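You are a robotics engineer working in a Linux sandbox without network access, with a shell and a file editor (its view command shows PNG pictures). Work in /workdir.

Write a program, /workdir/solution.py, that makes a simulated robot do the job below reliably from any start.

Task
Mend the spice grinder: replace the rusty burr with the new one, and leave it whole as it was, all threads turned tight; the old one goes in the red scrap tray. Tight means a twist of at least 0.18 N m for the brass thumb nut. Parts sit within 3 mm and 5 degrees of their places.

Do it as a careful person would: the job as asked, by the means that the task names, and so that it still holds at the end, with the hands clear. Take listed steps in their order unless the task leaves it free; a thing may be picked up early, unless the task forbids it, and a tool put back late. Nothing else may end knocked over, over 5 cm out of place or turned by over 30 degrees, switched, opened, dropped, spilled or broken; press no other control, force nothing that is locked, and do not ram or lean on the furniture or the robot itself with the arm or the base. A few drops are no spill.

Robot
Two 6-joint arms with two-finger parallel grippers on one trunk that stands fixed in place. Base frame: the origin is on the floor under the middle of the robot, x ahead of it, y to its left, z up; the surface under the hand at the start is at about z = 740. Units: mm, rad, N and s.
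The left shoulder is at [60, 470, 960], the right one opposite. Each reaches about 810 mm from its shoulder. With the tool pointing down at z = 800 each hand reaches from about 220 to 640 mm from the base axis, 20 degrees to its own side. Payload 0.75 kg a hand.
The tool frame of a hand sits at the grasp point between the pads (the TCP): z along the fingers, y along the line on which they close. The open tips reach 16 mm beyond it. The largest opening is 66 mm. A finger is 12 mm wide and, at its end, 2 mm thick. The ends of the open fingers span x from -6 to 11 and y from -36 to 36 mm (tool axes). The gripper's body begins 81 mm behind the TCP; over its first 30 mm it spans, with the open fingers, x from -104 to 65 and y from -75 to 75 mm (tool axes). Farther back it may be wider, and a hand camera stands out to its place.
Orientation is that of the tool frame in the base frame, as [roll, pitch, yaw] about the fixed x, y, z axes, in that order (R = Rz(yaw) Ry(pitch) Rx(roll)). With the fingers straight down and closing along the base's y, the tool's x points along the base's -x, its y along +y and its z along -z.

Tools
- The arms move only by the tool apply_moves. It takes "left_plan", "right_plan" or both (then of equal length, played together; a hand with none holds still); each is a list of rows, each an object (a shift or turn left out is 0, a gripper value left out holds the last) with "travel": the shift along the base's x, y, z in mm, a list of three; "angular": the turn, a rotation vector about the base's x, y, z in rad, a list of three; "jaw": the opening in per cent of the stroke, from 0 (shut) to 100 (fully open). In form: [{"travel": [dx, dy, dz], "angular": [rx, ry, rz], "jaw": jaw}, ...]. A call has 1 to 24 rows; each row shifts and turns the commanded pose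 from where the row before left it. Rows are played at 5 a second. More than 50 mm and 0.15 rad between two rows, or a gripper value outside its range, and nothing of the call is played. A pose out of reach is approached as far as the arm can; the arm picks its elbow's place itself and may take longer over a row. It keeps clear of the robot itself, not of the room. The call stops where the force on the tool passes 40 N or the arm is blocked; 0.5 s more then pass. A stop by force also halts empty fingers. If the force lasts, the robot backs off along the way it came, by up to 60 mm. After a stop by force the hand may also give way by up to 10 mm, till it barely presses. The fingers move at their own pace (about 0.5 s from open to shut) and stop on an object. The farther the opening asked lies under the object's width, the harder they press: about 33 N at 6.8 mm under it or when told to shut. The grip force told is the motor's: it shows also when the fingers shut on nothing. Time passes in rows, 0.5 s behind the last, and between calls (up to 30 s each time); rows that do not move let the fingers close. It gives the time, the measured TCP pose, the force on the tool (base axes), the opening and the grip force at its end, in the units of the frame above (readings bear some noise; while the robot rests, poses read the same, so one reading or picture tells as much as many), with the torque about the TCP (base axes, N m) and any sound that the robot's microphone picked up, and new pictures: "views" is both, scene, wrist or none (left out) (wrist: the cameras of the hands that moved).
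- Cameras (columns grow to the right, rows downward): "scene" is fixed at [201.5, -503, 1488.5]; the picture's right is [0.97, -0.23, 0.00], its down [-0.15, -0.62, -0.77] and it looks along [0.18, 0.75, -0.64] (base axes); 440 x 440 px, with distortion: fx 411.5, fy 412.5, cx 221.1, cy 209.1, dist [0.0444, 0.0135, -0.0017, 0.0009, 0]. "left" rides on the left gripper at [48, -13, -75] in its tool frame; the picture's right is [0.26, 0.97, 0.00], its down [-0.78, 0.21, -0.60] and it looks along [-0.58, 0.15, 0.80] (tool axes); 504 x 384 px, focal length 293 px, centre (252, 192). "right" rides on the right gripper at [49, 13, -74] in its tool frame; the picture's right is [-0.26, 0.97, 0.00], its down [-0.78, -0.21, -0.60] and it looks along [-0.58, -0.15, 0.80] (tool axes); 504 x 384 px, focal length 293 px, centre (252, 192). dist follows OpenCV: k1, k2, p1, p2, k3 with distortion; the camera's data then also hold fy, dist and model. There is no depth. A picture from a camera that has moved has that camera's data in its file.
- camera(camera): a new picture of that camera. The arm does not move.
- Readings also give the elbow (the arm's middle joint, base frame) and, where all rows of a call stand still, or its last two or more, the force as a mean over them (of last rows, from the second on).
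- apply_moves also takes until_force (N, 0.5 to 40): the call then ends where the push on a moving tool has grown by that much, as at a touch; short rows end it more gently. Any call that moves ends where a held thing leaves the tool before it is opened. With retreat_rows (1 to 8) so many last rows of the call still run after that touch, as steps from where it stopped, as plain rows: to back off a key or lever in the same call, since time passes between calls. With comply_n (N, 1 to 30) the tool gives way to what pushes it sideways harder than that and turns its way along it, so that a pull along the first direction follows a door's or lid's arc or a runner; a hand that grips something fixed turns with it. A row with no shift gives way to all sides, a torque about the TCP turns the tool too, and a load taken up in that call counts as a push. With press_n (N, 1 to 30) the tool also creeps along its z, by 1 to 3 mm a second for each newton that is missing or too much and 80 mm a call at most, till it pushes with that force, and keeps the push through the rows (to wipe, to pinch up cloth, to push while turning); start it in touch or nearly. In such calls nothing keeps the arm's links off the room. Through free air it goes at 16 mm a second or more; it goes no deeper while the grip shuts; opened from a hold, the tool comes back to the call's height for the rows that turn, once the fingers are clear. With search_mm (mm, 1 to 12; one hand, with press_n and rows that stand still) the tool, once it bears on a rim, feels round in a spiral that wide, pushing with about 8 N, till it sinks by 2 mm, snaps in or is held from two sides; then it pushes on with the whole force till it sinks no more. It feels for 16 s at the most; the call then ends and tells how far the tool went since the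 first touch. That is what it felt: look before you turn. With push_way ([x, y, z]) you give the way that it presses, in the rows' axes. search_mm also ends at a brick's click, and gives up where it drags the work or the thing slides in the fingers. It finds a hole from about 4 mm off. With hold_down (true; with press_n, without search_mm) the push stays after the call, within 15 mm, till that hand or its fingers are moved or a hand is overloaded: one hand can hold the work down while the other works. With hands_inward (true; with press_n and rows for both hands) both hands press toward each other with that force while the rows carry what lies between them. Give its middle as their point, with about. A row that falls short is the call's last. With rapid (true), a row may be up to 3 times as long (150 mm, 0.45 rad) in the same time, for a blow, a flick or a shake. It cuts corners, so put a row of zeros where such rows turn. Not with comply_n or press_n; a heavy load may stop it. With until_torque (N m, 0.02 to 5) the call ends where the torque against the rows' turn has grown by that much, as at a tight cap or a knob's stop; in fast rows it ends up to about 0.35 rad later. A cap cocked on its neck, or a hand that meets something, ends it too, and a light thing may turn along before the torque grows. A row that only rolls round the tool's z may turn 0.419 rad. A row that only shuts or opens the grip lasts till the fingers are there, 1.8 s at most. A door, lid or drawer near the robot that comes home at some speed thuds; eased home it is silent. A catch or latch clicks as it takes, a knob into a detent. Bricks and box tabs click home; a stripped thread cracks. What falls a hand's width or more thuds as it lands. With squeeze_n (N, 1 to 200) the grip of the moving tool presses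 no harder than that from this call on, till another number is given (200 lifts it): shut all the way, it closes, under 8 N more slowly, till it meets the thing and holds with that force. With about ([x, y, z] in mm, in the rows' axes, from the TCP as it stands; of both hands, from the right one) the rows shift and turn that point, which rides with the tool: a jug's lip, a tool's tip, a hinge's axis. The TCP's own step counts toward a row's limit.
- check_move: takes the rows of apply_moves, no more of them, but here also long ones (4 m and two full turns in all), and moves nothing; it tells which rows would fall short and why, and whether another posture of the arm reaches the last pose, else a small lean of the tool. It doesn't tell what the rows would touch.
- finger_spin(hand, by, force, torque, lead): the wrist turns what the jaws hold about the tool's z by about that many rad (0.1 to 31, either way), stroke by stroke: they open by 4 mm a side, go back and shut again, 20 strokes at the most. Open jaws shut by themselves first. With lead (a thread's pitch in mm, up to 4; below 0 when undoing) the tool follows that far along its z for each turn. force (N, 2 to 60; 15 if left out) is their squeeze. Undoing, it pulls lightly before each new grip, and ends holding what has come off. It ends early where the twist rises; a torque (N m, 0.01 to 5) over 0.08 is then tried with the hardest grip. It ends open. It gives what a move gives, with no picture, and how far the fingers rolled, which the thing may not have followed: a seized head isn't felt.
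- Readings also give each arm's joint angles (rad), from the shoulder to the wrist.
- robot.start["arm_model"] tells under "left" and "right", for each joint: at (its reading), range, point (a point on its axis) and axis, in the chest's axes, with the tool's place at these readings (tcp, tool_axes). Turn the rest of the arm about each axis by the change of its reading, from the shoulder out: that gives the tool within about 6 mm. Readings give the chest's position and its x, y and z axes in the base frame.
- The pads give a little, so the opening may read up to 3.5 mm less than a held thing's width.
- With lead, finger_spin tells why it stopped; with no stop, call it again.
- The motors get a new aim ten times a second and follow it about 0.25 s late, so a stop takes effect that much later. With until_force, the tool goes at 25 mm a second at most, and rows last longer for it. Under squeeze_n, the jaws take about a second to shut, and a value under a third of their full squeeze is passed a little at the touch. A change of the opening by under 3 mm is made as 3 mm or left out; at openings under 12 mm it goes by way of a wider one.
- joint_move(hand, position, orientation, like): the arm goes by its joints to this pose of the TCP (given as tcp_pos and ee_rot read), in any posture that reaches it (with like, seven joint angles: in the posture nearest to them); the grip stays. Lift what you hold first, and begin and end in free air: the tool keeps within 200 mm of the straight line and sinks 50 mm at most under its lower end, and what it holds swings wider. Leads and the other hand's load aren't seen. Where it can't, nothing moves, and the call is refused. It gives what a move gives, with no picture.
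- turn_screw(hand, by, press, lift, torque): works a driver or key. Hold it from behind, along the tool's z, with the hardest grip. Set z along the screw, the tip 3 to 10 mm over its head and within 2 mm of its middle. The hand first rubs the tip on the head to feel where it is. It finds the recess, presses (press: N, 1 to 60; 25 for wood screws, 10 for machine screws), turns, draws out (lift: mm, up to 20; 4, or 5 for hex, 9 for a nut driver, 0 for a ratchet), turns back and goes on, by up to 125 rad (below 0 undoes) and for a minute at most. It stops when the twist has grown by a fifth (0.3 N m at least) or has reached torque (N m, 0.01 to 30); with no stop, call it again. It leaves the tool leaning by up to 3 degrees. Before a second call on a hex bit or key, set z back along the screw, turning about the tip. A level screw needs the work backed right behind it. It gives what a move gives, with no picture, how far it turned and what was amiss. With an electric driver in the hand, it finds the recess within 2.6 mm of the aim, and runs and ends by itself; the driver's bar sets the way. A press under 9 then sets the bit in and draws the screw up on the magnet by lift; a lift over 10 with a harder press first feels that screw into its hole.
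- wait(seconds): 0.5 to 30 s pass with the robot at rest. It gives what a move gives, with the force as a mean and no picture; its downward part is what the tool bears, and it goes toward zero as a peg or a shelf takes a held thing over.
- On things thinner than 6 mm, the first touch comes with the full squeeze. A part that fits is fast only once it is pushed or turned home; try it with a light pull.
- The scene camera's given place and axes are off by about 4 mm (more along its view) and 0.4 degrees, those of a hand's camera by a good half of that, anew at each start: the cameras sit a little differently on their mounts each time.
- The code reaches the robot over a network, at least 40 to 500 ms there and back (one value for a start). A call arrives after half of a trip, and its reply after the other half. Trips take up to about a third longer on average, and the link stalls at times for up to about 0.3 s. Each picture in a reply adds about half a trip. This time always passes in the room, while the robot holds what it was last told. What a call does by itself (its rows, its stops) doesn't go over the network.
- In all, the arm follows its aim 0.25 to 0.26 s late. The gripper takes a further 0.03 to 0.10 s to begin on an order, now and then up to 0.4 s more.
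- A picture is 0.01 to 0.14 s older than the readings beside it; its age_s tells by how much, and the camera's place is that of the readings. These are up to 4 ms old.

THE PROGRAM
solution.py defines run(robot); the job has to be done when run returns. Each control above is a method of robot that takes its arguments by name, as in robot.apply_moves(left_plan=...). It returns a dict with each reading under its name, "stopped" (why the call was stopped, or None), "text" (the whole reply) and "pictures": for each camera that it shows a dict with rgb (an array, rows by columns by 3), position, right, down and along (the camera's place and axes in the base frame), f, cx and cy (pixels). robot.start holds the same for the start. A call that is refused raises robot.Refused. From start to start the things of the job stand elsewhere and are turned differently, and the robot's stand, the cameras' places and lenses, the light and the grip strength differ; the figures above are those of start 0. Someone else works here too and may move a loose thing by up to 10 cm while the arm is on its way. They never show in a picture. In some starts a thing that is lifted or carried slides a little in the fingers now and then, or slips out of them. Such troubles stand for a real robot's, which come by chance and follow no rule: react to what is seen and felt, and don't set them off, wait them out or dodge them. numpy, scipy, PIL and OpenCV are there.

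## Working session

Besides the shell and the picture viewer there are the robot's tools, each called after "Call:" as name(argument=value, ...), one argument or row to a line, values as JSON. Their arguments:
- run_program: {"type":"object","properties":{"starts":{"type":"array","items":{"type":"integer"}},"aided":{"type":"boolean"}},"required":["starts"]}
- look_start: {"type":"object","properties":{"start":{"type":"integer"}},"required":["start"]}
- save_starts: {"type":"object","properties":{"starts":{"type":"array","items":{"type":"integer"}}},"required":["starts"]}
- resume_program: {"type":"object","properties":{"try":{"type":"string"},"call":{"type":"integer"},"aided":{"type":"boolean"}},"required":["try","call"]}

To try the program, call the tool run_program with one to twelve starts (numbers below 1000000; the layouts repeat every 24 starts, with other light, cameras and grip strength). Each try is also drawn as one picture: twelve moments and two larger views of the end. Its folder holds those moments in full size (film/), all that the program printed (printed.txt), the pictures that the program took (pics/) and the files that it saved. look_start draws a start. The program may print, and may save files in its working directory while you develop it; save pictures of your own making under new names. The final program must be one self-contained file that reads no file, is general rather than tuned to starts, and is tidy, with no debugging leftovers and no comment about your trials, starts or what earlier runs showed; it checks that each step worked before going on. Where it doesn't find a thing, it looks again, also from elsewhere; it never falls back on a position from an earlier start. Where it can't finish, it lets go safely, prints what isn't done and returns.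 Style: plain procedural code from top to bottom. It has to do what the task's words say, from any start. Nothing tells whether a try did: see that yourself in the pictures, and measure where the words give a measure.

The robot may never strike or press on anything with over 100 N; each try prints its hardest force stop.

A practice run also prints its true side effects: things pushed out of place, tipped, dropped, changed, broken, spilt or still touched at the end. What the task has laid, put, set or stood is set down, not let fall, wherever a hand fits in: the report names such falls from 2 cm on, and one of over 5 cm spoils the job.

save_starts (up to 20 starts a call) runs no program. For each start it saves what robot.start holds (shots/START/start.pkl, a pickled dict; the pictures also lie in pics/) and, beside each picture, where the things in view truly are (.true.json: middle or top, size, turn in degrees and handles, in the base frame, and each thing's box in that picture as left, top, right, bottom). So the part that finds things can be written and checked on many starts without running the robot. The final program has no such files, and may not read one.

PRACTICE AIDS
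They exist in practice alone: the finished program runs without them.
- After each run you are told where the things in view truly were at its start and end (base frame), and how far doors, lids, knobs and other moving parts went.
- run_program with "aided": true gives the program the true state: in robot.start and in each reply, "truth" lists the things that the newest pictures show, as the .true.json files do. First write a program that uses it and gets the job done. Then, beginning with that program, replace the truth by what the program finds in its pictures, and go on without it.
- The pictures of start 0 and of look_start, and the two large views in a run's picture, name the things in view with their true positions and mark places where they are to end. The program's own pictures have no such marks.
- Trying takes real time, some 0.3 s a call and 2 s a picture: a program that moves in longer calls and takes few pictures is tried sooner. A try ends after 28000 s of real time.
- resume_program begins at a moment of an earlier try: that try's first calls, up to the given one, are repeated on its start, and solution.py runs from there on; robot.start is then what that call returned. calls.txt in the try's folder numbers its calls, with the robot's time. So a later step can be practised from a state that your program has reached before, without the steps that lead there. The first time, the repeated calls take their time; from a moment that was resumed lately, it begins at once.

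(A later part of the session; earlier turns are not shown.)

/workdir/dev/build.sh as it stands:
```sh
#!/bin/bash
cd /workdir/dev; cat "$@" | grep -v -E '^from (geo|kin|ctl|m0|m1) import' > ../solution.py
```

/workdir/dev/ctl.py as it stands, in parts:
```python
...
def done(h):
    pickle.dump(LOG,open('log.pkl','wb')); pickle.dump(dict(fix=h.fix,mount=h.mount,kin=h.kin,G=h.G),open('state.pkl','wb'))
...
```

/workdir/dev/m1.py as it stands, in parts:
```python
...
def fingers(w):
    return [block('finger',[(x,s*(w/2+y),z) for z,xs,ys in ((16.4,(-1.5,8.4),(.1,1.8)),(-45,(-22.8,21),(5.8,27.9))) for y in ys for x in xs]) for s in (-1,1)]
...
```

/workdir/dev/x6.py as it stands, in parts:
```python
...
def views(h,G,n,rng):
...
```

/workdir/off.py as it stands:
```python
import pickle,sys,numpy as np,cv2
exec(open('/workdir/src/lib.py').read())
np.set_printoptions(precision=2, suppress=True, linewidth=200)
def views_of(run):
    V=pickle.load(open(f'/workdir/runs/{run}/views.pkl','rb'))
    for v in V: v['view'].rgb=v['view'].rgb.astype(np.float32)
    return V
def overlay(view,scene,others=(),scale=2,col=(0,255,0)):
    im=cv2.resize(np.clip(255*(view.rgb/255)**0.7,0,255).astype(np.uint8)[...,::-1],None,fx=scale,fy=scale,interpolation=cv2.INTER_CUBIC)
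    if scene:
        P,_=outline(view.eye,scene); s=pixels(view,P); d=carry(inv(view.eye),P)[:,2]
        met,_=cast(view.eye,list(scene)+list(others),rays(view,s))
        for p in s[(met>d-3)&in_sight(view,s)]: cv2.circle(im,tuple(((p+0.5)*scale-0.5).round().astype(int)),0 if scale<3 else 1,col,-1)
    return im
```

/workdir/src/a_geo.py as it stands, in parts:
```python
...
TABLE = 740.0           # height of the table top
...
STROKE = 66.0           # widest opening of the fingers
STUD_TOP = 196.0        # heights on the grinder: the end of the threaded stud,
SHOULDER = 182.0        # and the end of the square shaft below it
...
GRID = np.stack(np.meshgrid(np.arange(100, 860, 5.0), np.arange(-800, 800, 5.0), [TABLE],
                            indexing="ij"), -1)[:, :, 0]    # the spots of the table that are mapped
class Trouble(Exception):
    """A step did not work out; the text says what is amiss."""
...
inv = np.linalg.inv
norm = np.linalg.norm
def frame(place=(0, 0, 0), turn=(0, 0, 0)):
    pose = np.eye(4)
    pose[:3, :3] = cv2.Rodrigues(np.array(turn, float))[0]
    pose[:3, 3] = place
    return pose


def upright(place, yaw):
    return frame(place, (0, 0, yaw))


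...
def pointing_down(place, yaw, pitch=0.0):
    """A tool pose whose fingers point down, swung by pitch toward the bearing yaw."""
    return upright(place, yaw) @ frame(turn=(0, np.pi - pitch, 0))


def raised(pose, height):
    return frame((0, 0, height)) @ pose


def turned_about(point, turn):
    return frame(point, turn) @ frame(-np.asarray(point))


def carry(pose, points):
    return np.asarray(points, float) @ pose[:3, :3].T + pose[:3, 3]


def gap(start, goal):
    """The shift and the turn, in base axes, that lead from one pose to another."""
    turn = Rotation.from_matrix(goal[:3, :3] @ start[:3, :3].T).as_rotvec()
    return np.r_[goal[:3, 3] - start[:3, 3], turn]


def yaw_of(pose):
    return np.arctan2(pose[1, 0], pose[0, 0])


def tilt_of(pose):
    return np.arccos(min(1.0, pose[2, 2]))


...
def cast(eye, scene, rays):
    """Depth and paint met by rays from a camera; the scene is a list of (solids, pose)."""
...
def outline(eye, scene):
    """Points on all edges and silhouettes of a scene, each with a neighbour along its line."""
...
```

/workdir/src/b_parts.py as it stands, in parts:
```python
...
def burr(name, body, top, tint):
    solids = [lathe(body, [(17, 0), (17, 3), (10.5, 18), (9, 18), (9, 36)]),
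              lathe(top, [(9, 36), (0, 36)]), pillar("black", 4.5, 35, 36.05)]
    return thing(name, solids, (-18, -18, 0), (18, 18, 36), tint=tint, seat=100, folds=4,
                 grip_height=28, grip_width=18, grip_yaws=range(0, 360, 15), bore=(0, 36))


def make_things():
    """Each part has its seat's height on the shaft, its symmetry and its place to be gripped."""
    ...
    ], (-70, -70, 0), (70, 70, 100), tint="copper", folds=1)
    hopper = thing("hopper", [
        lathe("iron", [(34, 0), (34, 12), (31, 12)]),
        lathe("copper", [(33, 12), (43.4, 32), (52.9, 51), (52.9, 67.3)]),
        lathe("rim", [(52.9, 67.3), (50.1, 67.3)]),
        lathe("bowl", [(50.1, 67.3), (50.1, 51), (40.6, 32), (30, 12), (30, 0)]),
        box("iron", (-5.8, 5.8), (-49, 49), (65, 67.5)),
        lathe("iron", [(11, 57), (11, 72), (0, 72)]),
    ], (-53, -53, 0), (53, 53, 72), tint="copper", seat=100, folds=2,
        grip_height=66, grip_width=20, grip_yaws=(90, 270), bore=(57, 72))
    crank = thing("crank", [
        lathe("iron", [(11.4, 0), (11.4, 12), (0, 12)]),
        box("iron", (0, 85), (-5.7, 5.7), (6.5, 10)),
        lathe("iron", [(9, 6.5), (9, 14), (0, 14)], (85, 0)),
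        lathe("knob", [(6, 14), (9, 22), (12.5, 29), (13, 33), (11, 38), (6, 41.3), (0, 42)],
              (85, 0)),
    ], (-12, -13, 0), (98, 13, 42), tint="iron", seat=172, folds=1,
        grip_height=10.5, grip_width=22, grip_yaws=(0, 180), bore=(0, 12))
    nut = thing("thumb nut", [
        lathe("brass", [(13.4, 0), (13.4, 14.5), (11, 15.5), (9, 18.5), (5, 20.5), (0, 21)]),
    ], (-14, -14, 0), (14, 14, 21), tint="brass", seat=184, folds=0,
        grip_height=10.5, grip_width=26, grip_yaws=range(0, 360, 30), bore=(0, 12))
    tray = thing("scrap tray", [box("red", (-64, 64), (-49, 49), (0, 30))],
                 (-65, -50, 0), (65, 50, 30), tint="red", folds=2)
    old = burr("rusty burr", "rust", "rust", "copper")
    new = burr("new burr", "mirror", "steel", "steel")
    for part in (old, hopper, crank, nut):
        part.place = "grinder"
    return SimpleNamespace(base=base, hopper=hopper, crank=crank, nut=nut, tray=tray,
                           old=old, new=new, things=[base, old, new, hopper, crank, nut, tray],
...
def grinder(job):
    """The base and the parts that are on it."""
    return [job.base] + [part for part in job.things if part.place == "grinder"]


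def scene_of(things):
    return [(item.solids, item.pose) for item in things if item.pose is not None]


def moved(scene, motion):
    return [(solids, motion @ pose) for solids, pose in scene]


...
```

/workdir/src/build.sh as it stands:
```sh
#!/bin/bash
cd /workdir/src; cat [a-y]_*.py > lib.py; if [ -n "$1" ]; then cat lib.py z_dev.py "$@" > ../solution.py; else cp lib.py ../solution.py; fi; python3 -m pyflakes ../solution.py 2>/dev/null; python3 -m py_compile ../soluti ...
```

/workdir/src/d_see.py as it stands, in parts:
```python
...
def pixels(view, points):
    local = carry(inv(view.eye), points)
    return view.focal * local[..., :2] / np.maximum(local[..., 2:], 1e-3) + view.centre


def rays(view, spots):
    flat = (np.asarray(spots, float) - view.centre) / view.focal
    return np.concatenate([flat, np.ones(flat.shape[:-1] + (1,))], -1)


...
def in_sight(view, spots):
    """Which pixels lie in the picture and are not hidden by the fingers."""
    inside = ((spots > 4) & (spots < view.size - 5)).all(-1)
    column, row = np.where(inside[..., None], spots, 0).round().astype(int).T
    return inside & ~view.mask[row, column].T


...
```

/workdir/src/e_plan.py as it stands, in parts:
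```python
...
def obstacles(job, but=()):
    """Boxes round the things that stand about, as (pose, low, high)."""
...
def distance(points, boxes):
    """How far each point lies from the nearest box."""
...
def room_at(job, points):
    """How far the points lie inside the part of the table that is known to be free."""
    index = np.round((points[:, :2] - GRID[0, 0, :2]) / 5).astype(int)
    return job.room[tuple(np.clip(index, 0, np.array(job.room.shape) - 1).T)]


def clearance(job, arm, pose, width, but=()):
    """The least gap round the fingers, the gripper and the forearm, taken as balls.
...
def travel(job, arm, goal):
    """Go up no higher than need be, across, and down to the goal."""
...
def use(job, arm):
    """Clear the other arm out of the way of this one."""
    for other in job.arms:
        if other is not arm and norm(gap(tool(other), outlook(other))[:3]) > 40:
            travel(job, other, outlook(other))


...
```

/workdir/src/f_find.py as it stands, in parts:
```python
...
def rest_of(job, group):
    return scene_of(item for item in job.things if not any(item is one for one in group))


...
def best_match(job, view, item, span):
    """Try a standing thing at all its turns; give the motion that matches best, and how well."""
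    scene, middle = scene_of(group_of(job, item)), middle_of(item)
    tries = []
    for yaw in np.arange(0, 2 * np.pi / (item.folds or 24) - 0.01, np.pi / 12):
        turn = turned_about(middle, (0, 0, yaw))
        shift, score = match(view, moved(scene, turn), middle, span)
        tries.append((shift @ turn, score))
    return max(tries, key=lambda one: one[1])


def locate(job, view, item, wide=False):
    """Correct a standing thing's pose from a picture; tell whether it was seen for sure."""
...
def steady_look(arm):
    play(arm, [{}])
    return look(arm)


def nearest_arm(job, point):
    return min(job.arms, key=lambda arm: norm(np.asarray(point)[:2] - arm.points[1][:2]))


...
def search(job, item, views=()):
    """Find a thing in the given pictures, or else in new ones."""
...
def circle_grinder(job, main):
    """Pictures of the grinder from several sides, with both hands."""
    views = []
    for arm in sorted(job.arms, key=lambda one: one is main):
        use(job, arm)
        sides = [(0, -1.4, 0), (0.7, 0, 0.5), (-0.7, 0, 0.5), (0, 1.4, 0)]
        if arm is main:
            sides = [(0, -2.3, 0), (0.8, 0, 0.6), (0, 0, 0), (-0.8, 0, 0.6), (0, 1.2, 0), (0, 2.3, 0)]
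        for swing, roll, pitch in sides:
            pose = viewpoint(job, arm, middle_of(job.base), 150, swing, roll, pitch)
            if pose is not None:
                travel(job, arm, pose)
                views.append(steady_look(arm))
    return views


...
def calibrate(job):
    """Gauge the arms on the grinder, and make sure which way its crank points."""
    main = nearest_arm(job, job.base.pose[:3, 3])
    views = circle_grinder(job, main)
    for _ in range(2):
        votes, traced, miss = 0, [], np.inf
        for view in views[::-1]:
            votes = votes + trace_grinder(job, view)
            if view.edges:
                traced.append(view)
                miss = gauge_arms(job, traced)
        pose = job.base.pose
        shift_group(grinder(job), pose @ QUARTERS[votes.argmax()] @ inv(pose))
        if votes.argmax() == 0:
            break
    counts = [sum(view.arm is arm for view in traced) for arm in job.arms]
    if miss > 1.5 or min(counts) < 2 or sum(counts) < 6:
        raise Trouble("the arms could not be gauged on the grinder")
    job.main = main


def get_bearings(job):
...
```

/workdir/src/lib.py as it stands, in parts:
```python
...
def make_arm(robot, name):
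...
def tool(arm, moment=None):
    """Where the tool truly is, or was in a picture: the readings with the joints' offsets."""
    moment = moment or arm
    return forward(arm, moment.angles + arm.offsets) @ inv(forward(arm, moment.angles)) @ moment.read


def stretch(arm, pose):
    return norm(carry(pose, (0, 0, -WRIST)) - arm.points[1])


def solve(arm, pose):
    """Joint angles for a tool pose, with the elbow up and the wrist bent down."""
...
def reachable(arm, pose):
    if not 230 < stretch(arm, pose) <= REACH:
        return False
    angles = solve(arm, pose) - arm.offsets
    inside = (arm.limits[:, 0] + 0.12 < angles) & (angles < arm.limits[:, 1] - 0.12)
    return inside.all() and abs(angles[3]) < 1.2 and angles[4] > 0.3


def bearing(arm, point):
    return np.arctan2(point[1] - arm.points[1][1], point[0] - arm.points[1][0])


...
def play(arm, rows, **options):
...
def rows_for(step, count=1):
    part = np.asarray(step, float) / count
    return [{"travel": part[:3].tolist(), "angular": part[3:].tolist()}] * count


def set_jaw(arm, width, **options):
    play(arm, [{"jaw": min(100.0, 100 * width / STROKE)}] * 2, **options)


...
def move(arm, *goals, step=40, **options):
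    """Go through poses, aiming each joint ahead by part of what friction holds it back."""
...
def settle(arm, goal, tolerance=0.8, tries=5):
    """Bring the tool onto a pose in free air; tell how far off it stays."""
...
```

```bash
cd /workdir/src && python3 - <<'E'
s=open('f_find.py').read()
s=s.replace('''    for yaw in np.arange(0, 2 * np.pi / (item.folds or 24) - 0.01, np.pi / 12):
        turn = turned_about(middle, (0, 0, yaw))''','''    count = 24 // item.folds
    for yaw in (np.arange(count) - count // 2) * np.pi / 12:
        turn = turned_about(middle, (0, 0, yaw))''')
s=s.replace('sides = [(0, -1.4, 0), (0.7, 0, 0.5), (-0.7, 0, 0.5), (0, 1.4, 0)]','sides = [(0, -1.4, 0), (0.7, 0, 0.5), (0, 0, 0), (-0.7, 0, 0.5), (0, 1.4, 0)]')
s=s.replace('min(counts) < 2 or sum(counts) < 6','min(counts) < 1 or sum(counts) < 6')
open('f_find.py','w').write(s)
s=open('b_parts.py').read()
s=s.replace('''grip_height=28, grip_width=18, grip_yaws=range(0, 360, 15), bore=(0, 36))''','''pad=PAD, grip_height=28, grip_width=18, grip_yaws=range(0, 360, 15), bore=0)''')
s=s.replace('''tint="copper", seat=100, folds=2,
        grip_height=66, grip_width=20, grip_yaws=(90, 270), bore=(57, 72))''','''tint="copper", seat=100, folds=2,
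        pad=PAD, grip_height=66, grip_width=20, grip_yaws=(90, 270), bore=57)''')
s=s.replace('''        grip_height=10.5, grip_width=22, grip_yaws=(0, 180), bore=(0, 12))''','''        pad=PAD, grip_height=10.5, grip_width=22, grip_yaws=(0, 180), bore=0)''')
s=s.replace('''seat=184, folds=0,
        grip_height=10.5, grip_width=26, grip_yaws=range(0, 360, 30), bore=(0, 12))''','''seat=184, folds=24,
        pad=(0, 0, 7.5), grip_height=11, grip_width=26, grip_yaws=range(0, 360, 30), bore=0)''')
open('b_parts.py','w').write(s)
s=open('a_geo.py').read()
s=s.replace('''STUD_TOP = 196.0''','''PAD = (2.5, 0, 7.5)     # the point of the tool at which the pads best hold a part
STUD_TOP = 196.0''')
open('a_geo.py','w').write(s)
E
cat > g_hand.py <<'E'
# ---------------------------------------------------------------- choosing grips and places

def places_for(job, part, where):
    """The poses that a part may take on the grinder or in the tray."""
    if where == "tray":
        return [job.tray.pose @ upright((0, 0, 4), yaw) for yaw in np.arange(12) * np.pi / 6]
    count = 1 if part is job.hopper else min(part.folds, 12)
    return [job.base.pose @ upright((0, 0, part.seat), yaw)
            for yaw in np.arange(count) * 2 * np.pi / count]


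def strain(job, arm, part, grip, pose, where):
    """How awkward it is to hold a part so at a place; infinite where it cannot be done."""
    hand = pose @ inv(grip)
    lean = np.arccos(min(1.0, -hand[2, 2]))
    if not reachable(arm, hand) or (where == "grinder" and lean > (0.05 if part is job.nut else 0.4)):
        return np.inf
    near = {"table": [], "tray": [job.tray.name],
            "grinder": ["shaft"] + [item.name for item in grinder(job)[1:]]}[where]
    room = clearance(job, arm, hand, part.grip_width + 20, near + [part.name])
    top = raised(hand, STUD_TOP - part.seat - part.bore if where == "grinder" else 30)
    return (2 * lean + 0.3 * abs(solve(arm, hand)[5]) + max(0, stretch(arm, top) - 570) / 25
            + max(0, 12 - room) / 5 if room > 1 else np.inf)


def best_place(job, arm, part, grip, where):
    """The least awkward pose on the grinder or in the tray, with its strain."""
    if where == "grinder" and arm is not job.main:
        return np.inf, None
    return min(((strain(job, arm, part, grip, pose, where), pose)
                for pose in places_for(job, part, where)), key=lambda one: one[0])


def choose_grip(job, part, where):
    """The arm, and the part's pose in its tool, best suited to take the part where it is to go."""
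    options = []
    for arm in [job.main] if part.place == "grinder" else job.arms:
        for pitch, yaw in product(np.arange(6) * 0.15, np.radians(part.grip_yaws)):
            grip = frame(part.pad) @ inv(pointing_down((0, 0, part.grip_height), yaw, pitch))
            options.append((strain(job, arm, part, grip, part.pose, part.place), arm, grip))
    best, choice = np.inf, None
    for cost, arm, grip in sorted(options, key=lambda one: one[0]):
        if cost < best:
            onward = 0 if where == "table" else min(best_place(job, arm, part, grip, where)[0], 6)
            if cost + onward < best:
                best, choice = cost + onward, (arm, grip)
    if choice is None:
        raise Trouble(f"the {part.name} is out of reach")
    return choice


def parking_place(job, arm, taker):
    """A free place on the table for the held part, handy for the arm that is to take it next."""
    part, spots = arm.held, GRID[::3, ::3].reshape(-1, 3)
    free = np.minimum(room_at(job, spots), distance(spots, obstacles(job))) - part.high[0]
    away = norm(spots[:, :2] - taker.points[1][:2], axis=1)
    cost = (abs(away - 420) + 0.2 * norm(spots - part.pose[:3, 3], axis=1)
            + 3 * np.maximum(0, 70 - free))
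    for index in np.argsort(cost):
        if free[index] > 20 and norm(spots[index, :2] - arm.points[1][:2]) < 720:
            facing = bearing(arm, spots[index]) - yaw_of(tool(arm)) + np.pi + yaw_of(part.pose)
            for swing in (0, 0.7, -0.7):
                pose = upright(spots[index], facing + swing)
                if strain(job, arm, part, arm.grip, pose, "table") < 3.5:
                    return pose
    raise Trouble(f"there is no free place for the {part.name}")


# ---------------------------------------------------------------- taking and putting down

def sense_grip(job, arm, view=None):
    """See how the held part lies in the fingers."""
    part = arm.held
    view = view or steady_look(arm)
    motion, share = fit(view, scene_of([part]), rest_of(job, [part]), tool(arm) @ frame(part.pad),
                        (2, 0.7, 2, 0.02, 0.06, 0.06))
    if share > 0.35:
        part.pose = motion @ part.pose
        arm.grip = inv(tool(arm)) @ part.pose


def close_on(job, arm, part):
    set_jaw(arm, 0)
    if abs(arm.width - part.grip_width) > 3.5:
        set_jaw(arm, part.grip_width + 20)
        raise Trouble(f"the fingers missed the {part.name}")
    arm.grip = inv(tool(arm)) @ part.pose
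    arm.grip[1, 3] -= carry(arm.grip, (0, 0, part.grip_height))[1]
    arm.held, part.place = part, "hand"
    part.pose = tool(arm) @ arm.grip


def let_go(arm, place):
    part = arm.held
    arm.held, part.place = None, place
    set_jaw(arm, part.grip_width + 20)


def reach_for(job, part, where):
    """Bring the open fingers round a part, looking at it on the way; give the arm."""
    whole = job.base if part.place == "grinder" else part
    for _ in range(5):
        arm, grip = choose_grip(job, part, where)
        use(job, arm)
        set_jaw(arm, part.grip_width + 26)
        expected = part.pose
        travel(job, arm, raised(part.pose @ inv(grip), 50))
        if not locate(job, steady_look(arm), whole):
            search(job, whole)
            continue
        change = gap(expected, part.pose)
        if norm(change[:3]) > 8 or norm(change[3:]) > 0.3:
            continue
        move(arm, raised(part.pose @ inv(grip), 25), step=12)
        settle(arm, raised(part.pose @ inv(grip), 25), 1.5)
        move(arm, raised(part.pose @ inv(grip), 2), step=6, until_force=12)
        if not arm.stopped and locate(job, steady_look(arm), whole):
            if norm(gap(tool(arm), part.pose @ inv(grip))[:3]) < 8:
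                settle(arm, part.pose @ inv(grip))
                return arm
        move(arm, raised(tool(arm), 50), step=12)
    raise Trouble(f"the fingers did not get round the {part.name}")


def lower(arm, pose, force=6):
    """Lower the held part onto a pose till it bears; tell how far above it that is."""
    for _ in range(3):
        move(arm, raised(pose, -5) @ inv(arm.grip), step=3, until_force=force)
        if arm.stopped:
            break
    return arm.held.pose[2, 3] - pose[2, 3]


def set_down(job, arm, pose, place):
    part = arm.held
    travel(job, arm, raised(pose, 45) @ inv(arm.grip))
    sense_grip(job, arm)
    move(arm, raised(pose, 12) @ inv(arm.grip), step=8)
    settle(arm, raised(pose, 12) @ inv(arm.grip), 1.5)
    if lower(arm, pose) > 6:
        move(arm, raised(tool(arm), 40), step=10)
        raise Trouble(f"something is in the way of the {part.name}")
    let_go(arm, place)
    part.pose = upright((*part.pose[:2, 3], pose[2, 3]), yaw_of(part.pose))
    move(arm, raised(tool(arm), 50), step=12)


def put_in_tray(job, arm):
    for _ in range(3):
        cost, pose = best_place(job, arm, arm.held, arm.grip, "tray")
        if cost == np.inf:
            return
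        expected = job.tray.pose
        travel(job, arm, raised(pose, 110) @ inv(arm.grip))
        if not locate(job, steady_look(arm), job.tray):
            search(job, job.tray)
        elif norm(gap(expected, job.tray.pose)[:3]) < 10:
            return set_down(job, arm, job.tray.pose @ inv(expected) @ pose, "tray")


E
cat > h_shaft.py <<'E'
# ---------------------------------------------------------------- work on the shaft

def height_of(part):
    return part.pose[2, 3] - TABLE


def on_shaft(job, arm, height, yaw):
    """The tool's pose that holds the part upright on the shaft's axis, its foot at a height."""
    return upright(carry(job.base.pose, (0, 0, height)), yaw) @ inv(arm.grip)


def draw_off(job, arm):
    """Lift the held part straight up and off the shaft."""
    part = arm.held
    yaw = yaw_of(part.pose)
    for height in (STUD_TOP - part.bore + 4, STUD_TOP + 15):
        for _ in range(6):
            if height_of(part) > height - 4:
                break
            move(arm, on_shaft(job, arm, height, yaw), step=5, until_force=14)
        else:
            raise Trouble(f"the {part.name} sticks on the shaft")


def slide_on(job, arm, seat):
    """Thread the held part onto the shaft and push it home."""
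    part = arm.held
    turn = yaw_of(seat) - yaw_of(job.base.pose)
    travel(job, arm, on_shaft(job, arm, STUD_TOP + 25, yaw_of(seat)))
    for height in (STUD_TOP + 15, STUD_TOP - part.bore + 6):
        view = steady_look(arm)
        sense_grip(job, arm, view)
        locate(job, view, job.base)
        yaw = yaw_of(job.base.pose) + turn
        move(arm, on_shaft(job, arm, height, yaw), step=6)
        settle(arm, on_shaft(job, arm, height, yaw), 0.6, 7)
    view = steady_look(arm)
    sense_grip(job, arm, view)
    locate(job, view, job.base)
    settle(arm, on_shaft(job, arm, height, yaw), 0.6, 7)
    home = STUD_TOP - 5 if part is job.nut else part.seat
    for _ in range(4):
        if lower(arm, upright(carry(job.base.pose, (0, 0, home)), yaw)) < 2:
            break
        steady_look(arm)
        down = arm.read[:3, :3] @ tool(arm)[:3, :3].T @ (0, 0, -1)
        play(arm, [{}] * 2, press_n=10, search_mm=3, push_way=down.tolist())
        arm.slack = np.zeros(6)
        if height_of(part) < home + 2:
            break
    else:
        raise Trouble(f"the {part.name} does not go onto the shaft")


def roll(arm, angle, pace=0.41, **options):
    """Turn the tool about its own axis; angles above zero screw in."""
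    play(arm, rows_for(np.r_[0, 0, 0, arm.read[:3, 2] * angle], int(abs(angle) / pace) + 1), **options)


def regrip_nut(job, arm, wrist):
    """Open, swing the wrist to an angle, centre the fingers on the nut and close again."""
    nut = job.nut
    if arm.held:
        let_go(arm, "grinder")
    roll(arm, wrist - arm.angles[5])
    nut.pose = upright(carry(job.base.pose, (0, 0, height_of(nut))), 0)
    locate(job, steady_look(arm), job.base)
    place = carry(nut.pose, (0, 0, nut.grip_height))
    settle(arm, pointing_down(place, yaw_of(tool(arm)) + np.pi) @ frame(-np.array(nut.pad)))
    close_on(job, arm, nut)


def unscrew(job, arm):
    """Turn the nut till it can be lifted."""
    nut = job.nut
    for stroke in range(1, 16):
        regrip_nut(job, arm, 2.6)
        roll(arm, -5.2)
        before = height_of(nut)
        if stroke > 5:
            move(arm, raised(tool(arm), 8), step=3)
            if height_of(nut) > before + 4:
                return
            move(arm, raised(tool(arm), -8), step=4)
        let_go(arm, "grinder")
        nut.pose = raised(job.base.pose, nut.seat + min(0.83 * stroke, 7))
    raise Trouble("the thumb nut does not come off")


E
cat > z_dev.py <<'E'
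# ================= dev harness
import pickle, time, traceback, os, builtins
np.set_printoptions(precision=1, suppress=True, linewidth=200)
DEV = SimpleNamespace(calls=0, job=None, views=[], t0=time.time(), truth={}, t=0, quiet=False, log=None)
def log(*a):
    if DEV.log is None: DEV.log = open('log.txt', 'w')
    builtins.print(*a, file=DEV.log, flush=True)
def print(*a):
    log('PRINT', *a); builtins.print(*a)
class Rec:
    def __init__(s, r): s.r = r; s.start = r.start; s.Refused = r.Refused
    def __getattr__(s, n):
        def f(**k):
            r = getattr(s.r, n)(**k); DEV.calls += 1; DEV.last = r; DEV.kw = k; DEV.t = r.get('t', DEV.t); DEV.n = n
            for t in r.get('truth', []): DEV.truth[t['name']] = t
            if r.get('stopped'): log('   STOP', DEV.calls, r['stopped'])
            for l in r['text'].split('\n'):
                if not any(l.startswith(p) for p in ('left_', 'right_', 't:', 'chest', 'truth')) and n != 'camera' and l.strip() and l != r.get('stopped'): log('   TEXT', DEV.calls, l[:300])
            return r
        return f
_take = take_readings
def take_readings(arm, reply):
    _take(arm, reply)
    if DEV.job is not None and not DEV.quiet:
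        import sys
        T = tool(arm); s = ''
        f = sys._getframe(1); names = []
        while f and len(names) < 3:
            if f.f_code.co_name not in ('play', 'move', 'f'): names.append(f.f_code.co_name)
            f = f.f_back
        if arm.held and DEV.job.base.pose is not None:
            P = inv(DEV.job.base.pose) @ arm.held.pose
            if norm(P[:2, 3]) < 30: s = f'rel {P[:3, 3]} {np.degrees([-P[1, 2], P[0, 2], yaw_of(P)])}'
        log(f'{DEV.calls:4d} {DEV.t:6.1f} {arm.name[0]} {"/".join(names[:2])} {T[:3, 3]} q5 {arm.angles[5]:.2f} w {arm.width} F {arm.force} M {(arm.moment*100).round().astype(int)}', s)
_view_of = view_of
def view_of(arm, picture):
    v = _view_of(arm, picture); v.call = DEV.calls
    j = DEV.job
    DEV.views.append(dict(view=v, call=DEV.calls, fits=[], truth=dict(DEV.truth), things={t.name: (None if t.pose is None else t.pose.copy(), t.place) for t in j.things}, offsets=arm.offsets.copy(), mount=arm.mount.copy(), eye=v.eye.copy()))
    if arm.held:
        for n, t in DEV.truth.items():
            if 'centre' in t and arm.held.name.split()[-1] in n and (arm.held.name in n or 'burr' not in n):
                h = arm.held; c = carry(h.pose, (h.low + h.high) / 2)
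                log('       T', n, np.array(t['centre']) - c, f"yaw {(t['yaw'] - np.degrees(yaw_of(h.pose)) + 180) % 360 - 180:.1f} tilt {t['tilt']} vs {np.degrees(tilt_of(h.pose)):.1f}")
    return v
_fit = fit
def fit(view, scene, others, pivot, spread, *a, **k):
    m, share = _fit(view, scene, others, pivot, spread, *a, **k)
    name = [t.name for t in DEV.job.things if t.solids is scene[0][0]]
    d = inv(pivot) @ m @ pivot
    log(f'       fit {view.call} {name} share {share:.2f} moved {d[:3, 3]} {np.degrees(gap(np.eye(4), d)[3:])}')
    for v in DEV.views:
        if v['view'] is view: v['fits'].append(dict(scene=scene, others=others, motion=m, share=share, eye=view.eye.copy(), pivot=pivot, spread=spread, name=name))
    return m, share
def strip(job):
    rs = [a.robot for a in job.arms]
    for a in job.arms: a.robot = None
    return rs
def snapshot(job, name):
    rs = strip(job); pickle.dump(job, open(f'state_{DEV.calls}.pkl', 'wb'))
    for a, r in zip(job.arms, rs): a.robot = r
    log(f'== {name}: call {DEV.calls} t {DEV.t} real {time.time()-DEV.t0:.0f} cpu {time.process_time():.0f}')
    for t in job.things:
        if t.pose is not None: log('      S', t.name, t.place, t.pose[:3, 3], f'yaw {np.degrees(yaw_of(t.pose)):.1f} tilt {np.degrees(tilt_of(t.pose)):.1f}')
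    for a in job.arms: log('      S', a.name, np.degrees(a.offsets), a.mount[:3], np.degrees(a.mount[3:]))
    truth('')
def truth(*names):
    for n, t in DEV.truth.items():
        if 'centre' in t and any(k in n for k in names): log('       TT', n, t['centre'], t['yaw'], t['tilt'], t['foot_top_z'])
def dump():
    if DEV.job is None: return
    strip(DEV.job)
    for v in DEV.views: v['view'].rgb = v['view'].rgb.astype(np.uint8)
    pickle.dump(DEV.views, open('views.pkl', 'wb'))
def fresh(robot):
    job = make_things(); job.arms = [make_arm(robot, n) for n in ('left', 'right')]; DEV.job = job
    return job
def load(robot, path):
    job = pickle.load(open(path, 'rb')); DEV.calls = int(path.split('_')[-1][:-4]); new = make_things()
    for a, b in zip(job.things, new.things):
        vars(a).update({k: v for k, v in vars(b).items() if k not in ('pose', 'place')})
    for k, v in vars(new).items():
        if k not in vars(job): setattr(job, k, v)
    for a in job.arms: a.robot = robot
    DEV.job = job
    return job
def dev_run(robot, body):
    try: body(Rec(robot))
    except Exception as e:
        log(traceback.format_exc()); builtins.print('EXC', DEV.calls, repr(e))
        if DEV.job is not None: snapshot(DEV.job, 'exception')
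    dump()
E
cat > x2.py <<'E'
def deliver(job, part, where):
    for _ in range(4):
        arm = reach_for(job, part, where)
        mounted = part.place == 'grinder'
        if part is job.nut and mounted: unscrew(job, arm)
        else: close_on(job, arm, part)
        sense_grip(job, arm)
        snapshot(job, 'hold ' + part.name)
        if mounted: draw_off(job, arm)
        else: move(arm, raised(tool(arm), 40), step=10)
        sense_grip(job, arm)
        if where == 'tray': put_in_tray(job, arm)
        if where == 'grinder':
            cost, seat = best_place(job, arm, part, arm.grip, where)
            if cost < 6:
                slide_on(job, arm, seat); snapshot(job, 'on ' + part.name); steady_look(arm)
                if part is job.nut: return
                let_go(arm, 'grinder'); part.pose = job.base.pose @ upright((0, 0, part.seat), yaw_of(seat) - yaw_of(job.base.pose)); move(arm, raised(tool(arm), STUD_TOP - part.seat - part.bore + 20), step=12); steady_look(arm)
        if arm.held:
            taker = nearest_arm(job, job.tray.pose[:3, 3]) if where == 'tray' else job.main
            set_down(job, arm, parking_place(job, arm, taker), 'table')
        snapshot(job, 'put ' + part.name)
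        if part.place == where: return
    raise Trouble('not delivered')
def body(robot):
    job = fresh(robot); get_bearings(job); snapshot(job, 'bearings')
    for part, where in ((job.nut, 'table'), (job.crank, 'table'), (job.hopper, 'table'), (job.old, 'tray'), (job.new, 'grinder'), (job.hopper, 'grinder'), (job.crank, 'grinder'), (job.nut, 'grinder')):
        deliver(job, part, where)
def run(robot): dev_run(robot, body)
E
./build.sh x2.py
```

```text
(no output)
```

Call:
run_program(
  starts=[0,1,3,10],
  aided=true,
)

```text
start 0: the program ran to its end; ended at 376 s after 261 calls; force stops 0; side effects: none; picture: runs/015_start0/film.png
truly, at the start (base frame, mm): spice grinder base middle [362.0, 90.0, 838.0], turned -132.0 degrees; new burr middle [557.0, 253.0, 758.0], turned 128.0 degrees; copper hopper middle [362.0, 90.0, 876.0], turned -132.0 degrees; grinder crank middle [333.0, 58.0, 933.0], turned -132.0 degrees; brass thumb nut middle [362.0, 90.0, 934.0], turned -132.0 degrees; rusty burr middle [362.0, 90.0, 858.0], turned -132.0 degrees; scrap top [544.0, 2.0, 744.0], turned 86.0 degrees; red scrap tray middle [544.0, 2.0, 755.0], turned 86.0 degrees
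truly, at the end (base frame, mm): spice grinder base middle [362.0, 90.0, 838.0], turned -132.0 degrees; new burr middle [557.0, 253.0, 758.0], turned 128.0 degrees; copper hopper middle [363.0, 91.0, 876.0], turned -132.0 degrees; grinder crank middle [333.0, 57.0, 932.0], turned -132.0 degrees; brass thumb nut middle [362.0, 90.0, 935.0], turned 169.0 degrees; rusty burr middle [362.0, 90.0, 858.0], turned -132.0 degrees; scrap top [544.0, 2.0, 744.0], turned 86.0 degrees; red scrap tray middle [544.0, 2.0, 755.0], turned 86.0 degrees
EXC 261 Trouble('the thumb nut does not come off')

start 1: the program ran to its end; ended at 396 s after 214 calls; force stops 0; side effects: none; picture: runs/015_start1/film.png
truly, at the start (base frame, mm): spice grinder base middle [425.0, 40.0, 838.0], turned -70.0 degrees; new burr middle [347.0, -268.0, 758.0], turned -156.0 degrees; copper hopper middle [425.0, 40.0, 876.0], turned -70.0 degrees; grinder crank middle [440.0, -1.0, 933.0], turned -70.0 degrees; brass thumb nut middle [425.0, 40.0, 934.0], turned -70.0 degrees; rusty burr middle [425.0, 40.0, 858.0], turned -70.0 degrees; scrap top [527.0, -164.0, 744.0], turned 147.0 degrees; red scrap tray middle [527.0, -164.0, 755.0], turned 147.0 degrees
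truly, at the end (base frame, mm): spice grinder base middle [425.0, 40.0, 838.0], turned -70.0 degrees; new burr middle [347.0, -268.0, 758.0], turned -156.0 degrees; copper hopper middle [425.0, 40.0, 876.0], turned -70.0 degrees; grinder crank middle [441.0, -2.0, 932.0], turned -69.0 degrees; brass thumb nut middle [425.0, 40.0, 935.0], turned -145.0 degrees; rusty burr middle [426.0, 40.0, 858.0], turned -70.0 degrees; scrap top [527.0, -164.0, 744.0], turned 147.0 degrees; red scrap tray middle [527.0, -164.0, 755.0], turned 147.0 degrees; leaflet middle [813.0, 15.0, 873.0], turned -86.0 degrees
EXC 214 Trouble('the fingers missed the thumb nut')

start 3: the program ran to its end; ended at 345 s after 254 calls; force stops 0; side effects: none; picture: runs/015_start3/film.png
truly, at the start (base frame, mm): spice grinder base middle [445.0, 246.0, 838.0], turned -122.0 degrees; new burr middle [630.0, 54.0, 758.0], turned -82.0 degrees; copper hopper middle [445.0, 246.0, 876.0], turned -122.0 degrees; grinder crank middle [422.0, 209.0, 933.0], turned -122.0 degrees; brass thumb nut middle [445.0, 246.0, 934.0], turned -122.0 degrees; rusty burr middle [445.0, 246.0, 858.0], turned -122.0 degrees
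truly, at the end (base frame, mm): spice grinder base middle [445.0, 246.0, 838.0], turned -122.0 degrees; new burr middle [630.0, 54.0, 758.0], turned -82.0 degrees; copper hopper middle [445.0, 246.0, 876.0], turned -122.0 degrees; grinder crank middle [421.0, 208.0, 932.0], turned -123.0 degrees; brass thumb nut middle [445.0, 246.0, 935.0], turned -163.0 degrees; rusty burr middle [445.0, 246.0, 858.0], turned -122.0 degrees; red scrap tray middle [570.0, -70.0, 755.0], turned -90.0 degrees; leaflet middle [842.0, 392.0, 873.0], turned -101.0 degrees
EXC 254 Trouble('the thumb nut does not come off')

start 10: the program ran to its end; ended at 351 s after 253 calls; force stops 0; side effects: none; picture: runs/015_start10/film.png
truly, at the start (base frame, mm): spice grinder base middle [418.0, 193.0, 838.0], turned -111.0 degrees; new burr middle [399.0, 55.0, 758.0], turned -125.0 degrees; copper hopper middle [418.0, 193.0, 876.0], turned -111.0 degrees; grinder crank middle [402.0, 152.0, 933.0], turned -111.0 degrees; brass thumb nut middle [418.0, 193.0, 934.0], turned -111.0 degrees; rusty burr middle [418.0, 193.0, 858.0], turned -111.0 degrees; scrap top [520.0, -120.0, 744.0], turned -90.0 degrees; red scrap tray middle [520.0, -120.0, 755.0], turned -90.0 degrees
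truly, at the end (base frame, mm): spice grinder base middle [418.0, 193.0, 838.0], turned -111.0 degrees; new burr middle [399.0, 55.0, 758.0], turned -125.0 degrees; copper hopper middle [418.0, 194.0, 876.0], turned -111.0 degrees; grinder crank middle [403.0, 151.0, 931.0], turned -110.0 degrees; brass thumb nut middle [418.0, 193.0, 936.0], turned -85.0 degrees; rusty burr middle [418.0, 193.0, 858.0], turned -111.0 degrees; leaflet middle [766.0, 173.0, 873.0], turned -80.0 degrees; red scrap tray middle [520.0, -120.0, 755.0], turned -90.0 degrees
EXC 253 Trouble('the thumb nut does not come off')
```

```bash
cd /workdir; sed -n '/== bearings/,$p' runs/015_start10/log.txt | cut -c1-170 | head -90
```

```text
== bearings: call 67 t 130.9 real 104 cpu 25
      S grinder table [418.3 192.9 740. ] yaw -111.1 tilt 0.0
      S rusty burr grinder [418.3 192.9 840. ] yaw -111.1 tilt 0.0
      S new burr table [399.1  56.3 739.9] yaw 51.1 tilt 0.0
      S hopper grinder [418.3 192.9 840. ] yaw -111.1 tilt 0.0
      S crank grinder [418.3 192.9 912. ] yaw -111.1 tilt 0.0
      S thumb nut grinder [418.3 192.9 924. ] yaw -111.1 tilt 0.0
      S scrap tray table [ 519.6 -121.3  742.3] yaw -90.4 tilt 0.1
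      S left [ 0.   0.  -0.1 -0.3  0.1  3.9] [ 1.2 -0.5 -1.3] [-0. -0. -0.]
      S right [-0.3 -0.1 -0.1  0.9  0.4 -0.3] [-0.5 -0.5  0.2] [-0.1 -0.1 -0. ]
       TT spice grinder base [418.0, 193.0, 838.0] -111.0 0 [740.0, 936.0]
       TT new burr [399.0, 55.0, 758.0] -125.0 0 [740.0, 776.0]
       TT copper hopper [418.0, 193.0, 876.0] -111.0 0 [840.0, 912.0]
       TT grinder crank [402.0, 152.0, 933.0] -111.0 0 [912.0, 954.0]
       TT brass thumb nut [418.0, 193.0, 934.0] -111.0 0 [924.0, 945.0]
       TT rusty burr [418.0, 193.0, 858.0] -111.0 0 [840.0, 876.0]
       TT leaflet [766.0, 173.0, 873.0] -80.0 0 [740.0, 1005.0]
       TT red scrap tray [520.0, -120.0, 755.0] -90.0 0 [740.0, 770.0]
   TEXT 68 right joints allow a turn about the tool's z of: [2.967, -2.967]
  68  135.7 r travel/use [ 364.7 -467.5 1137.5] q5 0.02 w 66.0 F [ 1.3 -0.8  1.2] M [ 1 -2  1] 
   TEXT 69 left joints allow a turn about the tool's z of: [2.967, -2.967]
  69  136.9 l set_jaw/reach_for [ 361.2  469.2 1130.1] q5 -0.06 w 52.0 F [-1.  -0.2 -1.6] M [-4 -4 -1] 
   TEXT 70 left joints allow a turn about the tool's z of: [2.618, -3.316]
  70  141.0 l travel/reach_for [416.8 194.4 986.9] q5 -0.30 w 52.0 F [ 1.6 -1.6  0.7] M [4 5 2] 
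   TEXT 71 left joints allow a turn about the tool's z of: [2.618, -3.316]
  71  141.8 l steady_look/reach_for [416.7 194.4 986.4] q5 -0.30 w 52.0 F [ 1.5 -1.6  0.7] M [ 0 -2  5] 
       fit 72 ['grinder'] share 0.58 moved [-0.3  0.4  0.1] [ 0.  -0.1  0. ]
       fit 72 ['grinder'] share 0.58 moved [-0.3  0.4  0.1] [ 0.  -0.1  0. ]
   TEXT 73 left joints allow a turn about the tool's z of: [2.618, -3.316]
  73  144.2 l reach_for/deliver [417.1 192.1 973.3] q5 -0.30 w 52.0 F [ 0.3 -0.8  1.2] M [2 6 1] 
   TEXT 74 left joints allow a turn about the tool's z of: [2.618, -3.316]
  74  145.4 l nudge/settle [416.9 193.4 965.8] q5 -0.30 w 52.0 F [0.1 0.4 0.4] M [-2 -1  1] 
   TEXT 75 left joints allow a turn about the tool's z of: [2.618, -3.316]
  75  146.6 l nudge/settle [416.6 194.4 964.4] q5 -0.30 w 52.0 F [-2.1  1.4 -0.1] M [1 2 0] 
   TEXT 76 left joints allow a turn about the tool's z of: [2.618, -3.316]
  76  147.8 l nudge/settle [417.  193.3 965.4] q5 -0.30 w 52.0 F [-2.1  0.7 -1. ] M [ 0 -2  2] 
   TEXT 77 left joints allow a turn about the tool's z of: [2.618, -3.316]
  77  149.0 l nudge/settle [417.3 192.8 966.6] q5 -0.30 w 52.0 F [-1.3  1.4 -1. ] M [ 2 -4 -3] 
   TEXT 78 left joints allow a turn about the tool's z of: [2.618, -3.316]
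  78  151.0 l reach_for/deliver [417.  193.  944.5] q5 -0.30 w 52.0 F [ 0.6 -1.2  0.3] M [ 0  6 -3] 
   TEXT 79 left joints allow a turn about the tool's z of: [2.618, -3.316]
  79  151.8 l steady_look/reach_for [416.6 193.2 943.4] q5 -0.30 w 52.0 F [0.9 0.6 0.5] M [ 2  6 -1] 
       fit 80 ['grinder'] share 0.52 moved [-0.2 -0.2  0.3] [-0.  -0.1  0.2]
       fit 80 ['grinder'] share 0.46 moved [-0.2 -0.2  0.3] [-0.1 -0.1 -0.8]
   TEXT 81 left joints allow a turn about the tool's z of: [2.618, -3.316]
  81  154.5 l nudge/settle [417.2 194.1 940.7] q5 -0.30 w 52.0 F [-1.   0.3  1.1] M [-2  4  0] 
   TEXT 82 left joints allow a turn about the tool's z of: [2.618, -3.316]
  82  155.7 l nudge/settle [417.1 194.2 940.8] q5 -0.30 w 52.0 F [-2.6  1.7 -0.4] M [ 2 -1  1] 
   TEXT 83 left joints allow a turn about the tool's z of: [2.618, -3.316]
  83  157.1 l nudge/settle [418.7 193.5 941.3] q5 -0.29 w 52.0 F [-1.6  1.2 -0.8] M [ 0 -9  0] 
   TEXT 84 left joints allow a turn about the tool's z of: [2.618, -3.316]
  84  158.3 l nudge/settle [418.7 193.1 942.2] q5 -0.29 w 52.0 F [ 0.5  0.  -0.8] M [ 8  0 -1] 
   TEXT 85 left joints allow a turn about the tool's z of: [2.618, -3.316]
  85  159.5 l nudge/settle [418.8 193.  942.3] q5 -0.29 w 52.0 F [ 0.9 -0.9  0.6] M [ 3  0 -1] 
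   TEXT 86 left hand out of reach, approached as far as the arm can: row 8 (row 8: joint 6 at its end (1 is at the shoulder); short by 1.0 mm and 0.122 rad)
   TEXT 86 left joints allow a turn about the tool's z of: [0.0, -6.109]
  86  161.7 l roll/regrip_nut [417.  194.5 946.6] q5 -3.06 w 52.0 F [-2.5  2.  -0.2] M [-9 -4  4] 
   TEXT 87 left joints allow a turn about the tool's z of: [0.0, -6.109]
  87  162.5 l steady_look/regrip_nut [417.2 194.4 946.1] q5 -3.06 w 52.0 F [-2.4  1.6 -1.5] M [-1 -2  2] 
       fit 88 ['grinder'] share 0.41 moved [ 0.4 -0.2 -0.2] [ 0.1 -0.1 -0.2]
       fit 88 ['grinder'] share 0.41 moved [ 0.4 -0.2 -0.2] [ 0.1 -0.1 -0.2]
   TEXT 89 left joints allow a turn about the tool's z of: [0.0, -6.109]
  89  164.9 l settle/regrip_nut [421.5 191.4 937. ] q5 -3.05 w 52.0 F [ 2.  -2.1  0.1] M [ 0  1 -4] 
   TEXT 90 left joints allow a turn about the tool's z of: [0.0, -6.109]
  90  166.0 l settle/regrip_nut [417.6 191.5 943. ] q5 -3.05 w 52.0 F [ 2.2 -2.  -0.1] M [3 0 3] 
   TEXT 91 left joints allow a turn about the tool's z of: [0.0, -6.109]
  91  167.2 l nudge/settle [418.3 192.5 942.9] q5 -3.05 w 52.0 F [ 1.3 -1.  -0.5] M [-4  1  2] 
   TEXT 92 left joints allow a turn about the tool's z of: [0.0, -6.109]
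  92  168.4 l set_jaw/close_on [418.1 193.2 943.3] q5 -3.05 w 25.8 F [ 1.1 -2.5 -1.1] M [-8  8 10] 
   TEXT 93 left joints allow a turn about the tool's z of: [5.061, -0.873]
  93  171.6 l roll/unscrew [418.6 193.2 944.1] q5 2.12 w 25.2 F [ 0.3 -1.9  2.1] M [-6  5 -2] rel [  0.6  -0.3 185.1] [-1.3 -1.6 48.2]
   TEXT 94 left joints allow a turn about the tool's z of: [5.061, -0.873]
  94  172.8 l set_jaw/let_go [419.2 193.7 944.2] q5 2.13 w 46.2 F [ 1.8 -1.4  0. ] M [ 1 -2  4] 
   TEXT 95 left joints allow a turn about the tool's z of: [4.712, -1.396]
  95  173.8 l roll/regrip_nut [417.2 193.5 944.3] q5 1.66 w 46.2 F [-0.2  0.1 -1. ] M [ 2 -3  2] 
   TEXT 96 left joints allow a turn about the tool's z of: [4.712, -1.396]
  96  174.7 l steady_look/regrip_nut [417.3 193.6 944.3] q5 1.66 w 46.2 F [1.2 0.2 0.2] M [ 3 -2  3] 
       fit 97 ['grinder'] share 0.58 moved [-0.6 -0.1  0.3] [ 0.  -0.1  0.5]
       fit 97 ['grinder'] share 0.58 moved [-0.6 -0.1  0.3] [ 0.  -0.1  0.5]
   TEXT 98 left joints allow a turn about the tool's z of: [4.712, -1.396]
  98  177.3 l nudge/settle [420.  194.  942.5] q5 1.67 w 46.2 F [ 2.5 -2.  -0.3] M [ 2  2 -1] 
   TEXT 99 left joints allow a turn about the tool's z of: [4.712, -1.222]
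  99  178.5 l nudge/settle [419.5 193.6 942.5] q5 1.68 w 46.2 F [ 2.2 -1.2 -1. ] M [0 0 0] 
   TEXT 100 left joints allow a turn about the tool's z of: [4.712, -1.222]
 100  179.8 l nudge/settle [419.1 193.9 942.8] q5 1.68 w 46.2 F [ 2.9 -1.2 -0.8] M [1 3 0] 
   TEXT 101 left joints allow a turn about the tool's z of: [4.712, -1.222]
 101  181.0 l nudge/settle [418.5 193.4 943.5] q5 1.68 w 46.2 F [ 2.4 -1.3  0.7] M [3 2 0] 
   TEXT 102 left joints allow a turn about the tool's z of: [4.712, -1.222]
 102  182.2 l set_jaw/close_on [418.3 193.5 943.5] q5 1.68 w 27.0 F [ 3.6 -1.9  0.3] M [-5 -6  2] 
   TEXT 103 left hand out of reach, approached as far as the arm can: row 4 (row 4: joint 6 at its end (1 is at the shoulder); short by 1.0 mm and 0.244 rad)
```

```bash
cd /workdir && sed -i "s/('left_', 'right_', 't:', 'chest', 'truth')/('left_', 'right_', 't:', 'chest', 'truth', 'left joints allow', 'right joints allow')/" src/z_dev.py && cat > ov.py <<'E'
exec(open('/workdir/off.py').read())
# ov.py run scale cols call[:fit] ...
V={v['call']:v for v in views_of(sys.argv[1])}; sc=float(sys.argv[2]); cols=int(sys.argv[3]); ims=[]
for a in sys.argv[4:]:
    v=V[int(a)]; view=v['view']; view.eye=v['eye']
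    im=overlay(view,[],scale=sc); last={}
    for f in v['fits']: last[tuple(f['name'])]=f
    for k,f in enumerate(last.values()):
        view.eye=f['eye']; sc_=moved(f['scene'],f['motion'])
        P,_=outline(view.eye,sc_); s=pixels(view,P); d=carry(inv(view.eye),P)[:,2]
        met,_=cast(view.eye,list(sc_)+list(f['others']),rays(view,s))
        for p in s[(met>d-3)&in_sight(view,s)]: cv2.circle(im,tuple(((p+0.5)*sc-0.5).round().astype(int)),0,[(0,255,0),(255,255,0),(255,0,255)][k%3],-1)
        cv2.putText(im,f"{f['name']} {f['share']:.2f}",(3,30+14*k),0,0.45,(255,255,0))
    cv2.putText(im,a,(3,14),0,0.5,(255,255,0)); ims.append(im)
while len(ims)%cols: ims.append(ims[0]*0)
cv2.imwrite('/tmp/ov.png',np.vstack([np.hstack(ims[i:i+cols]) for i in range(0,len(ims),cols)]))
E
python3 ov.py 015_start10 1.5 2 72 80 88 97
```

```text
(no output)
```

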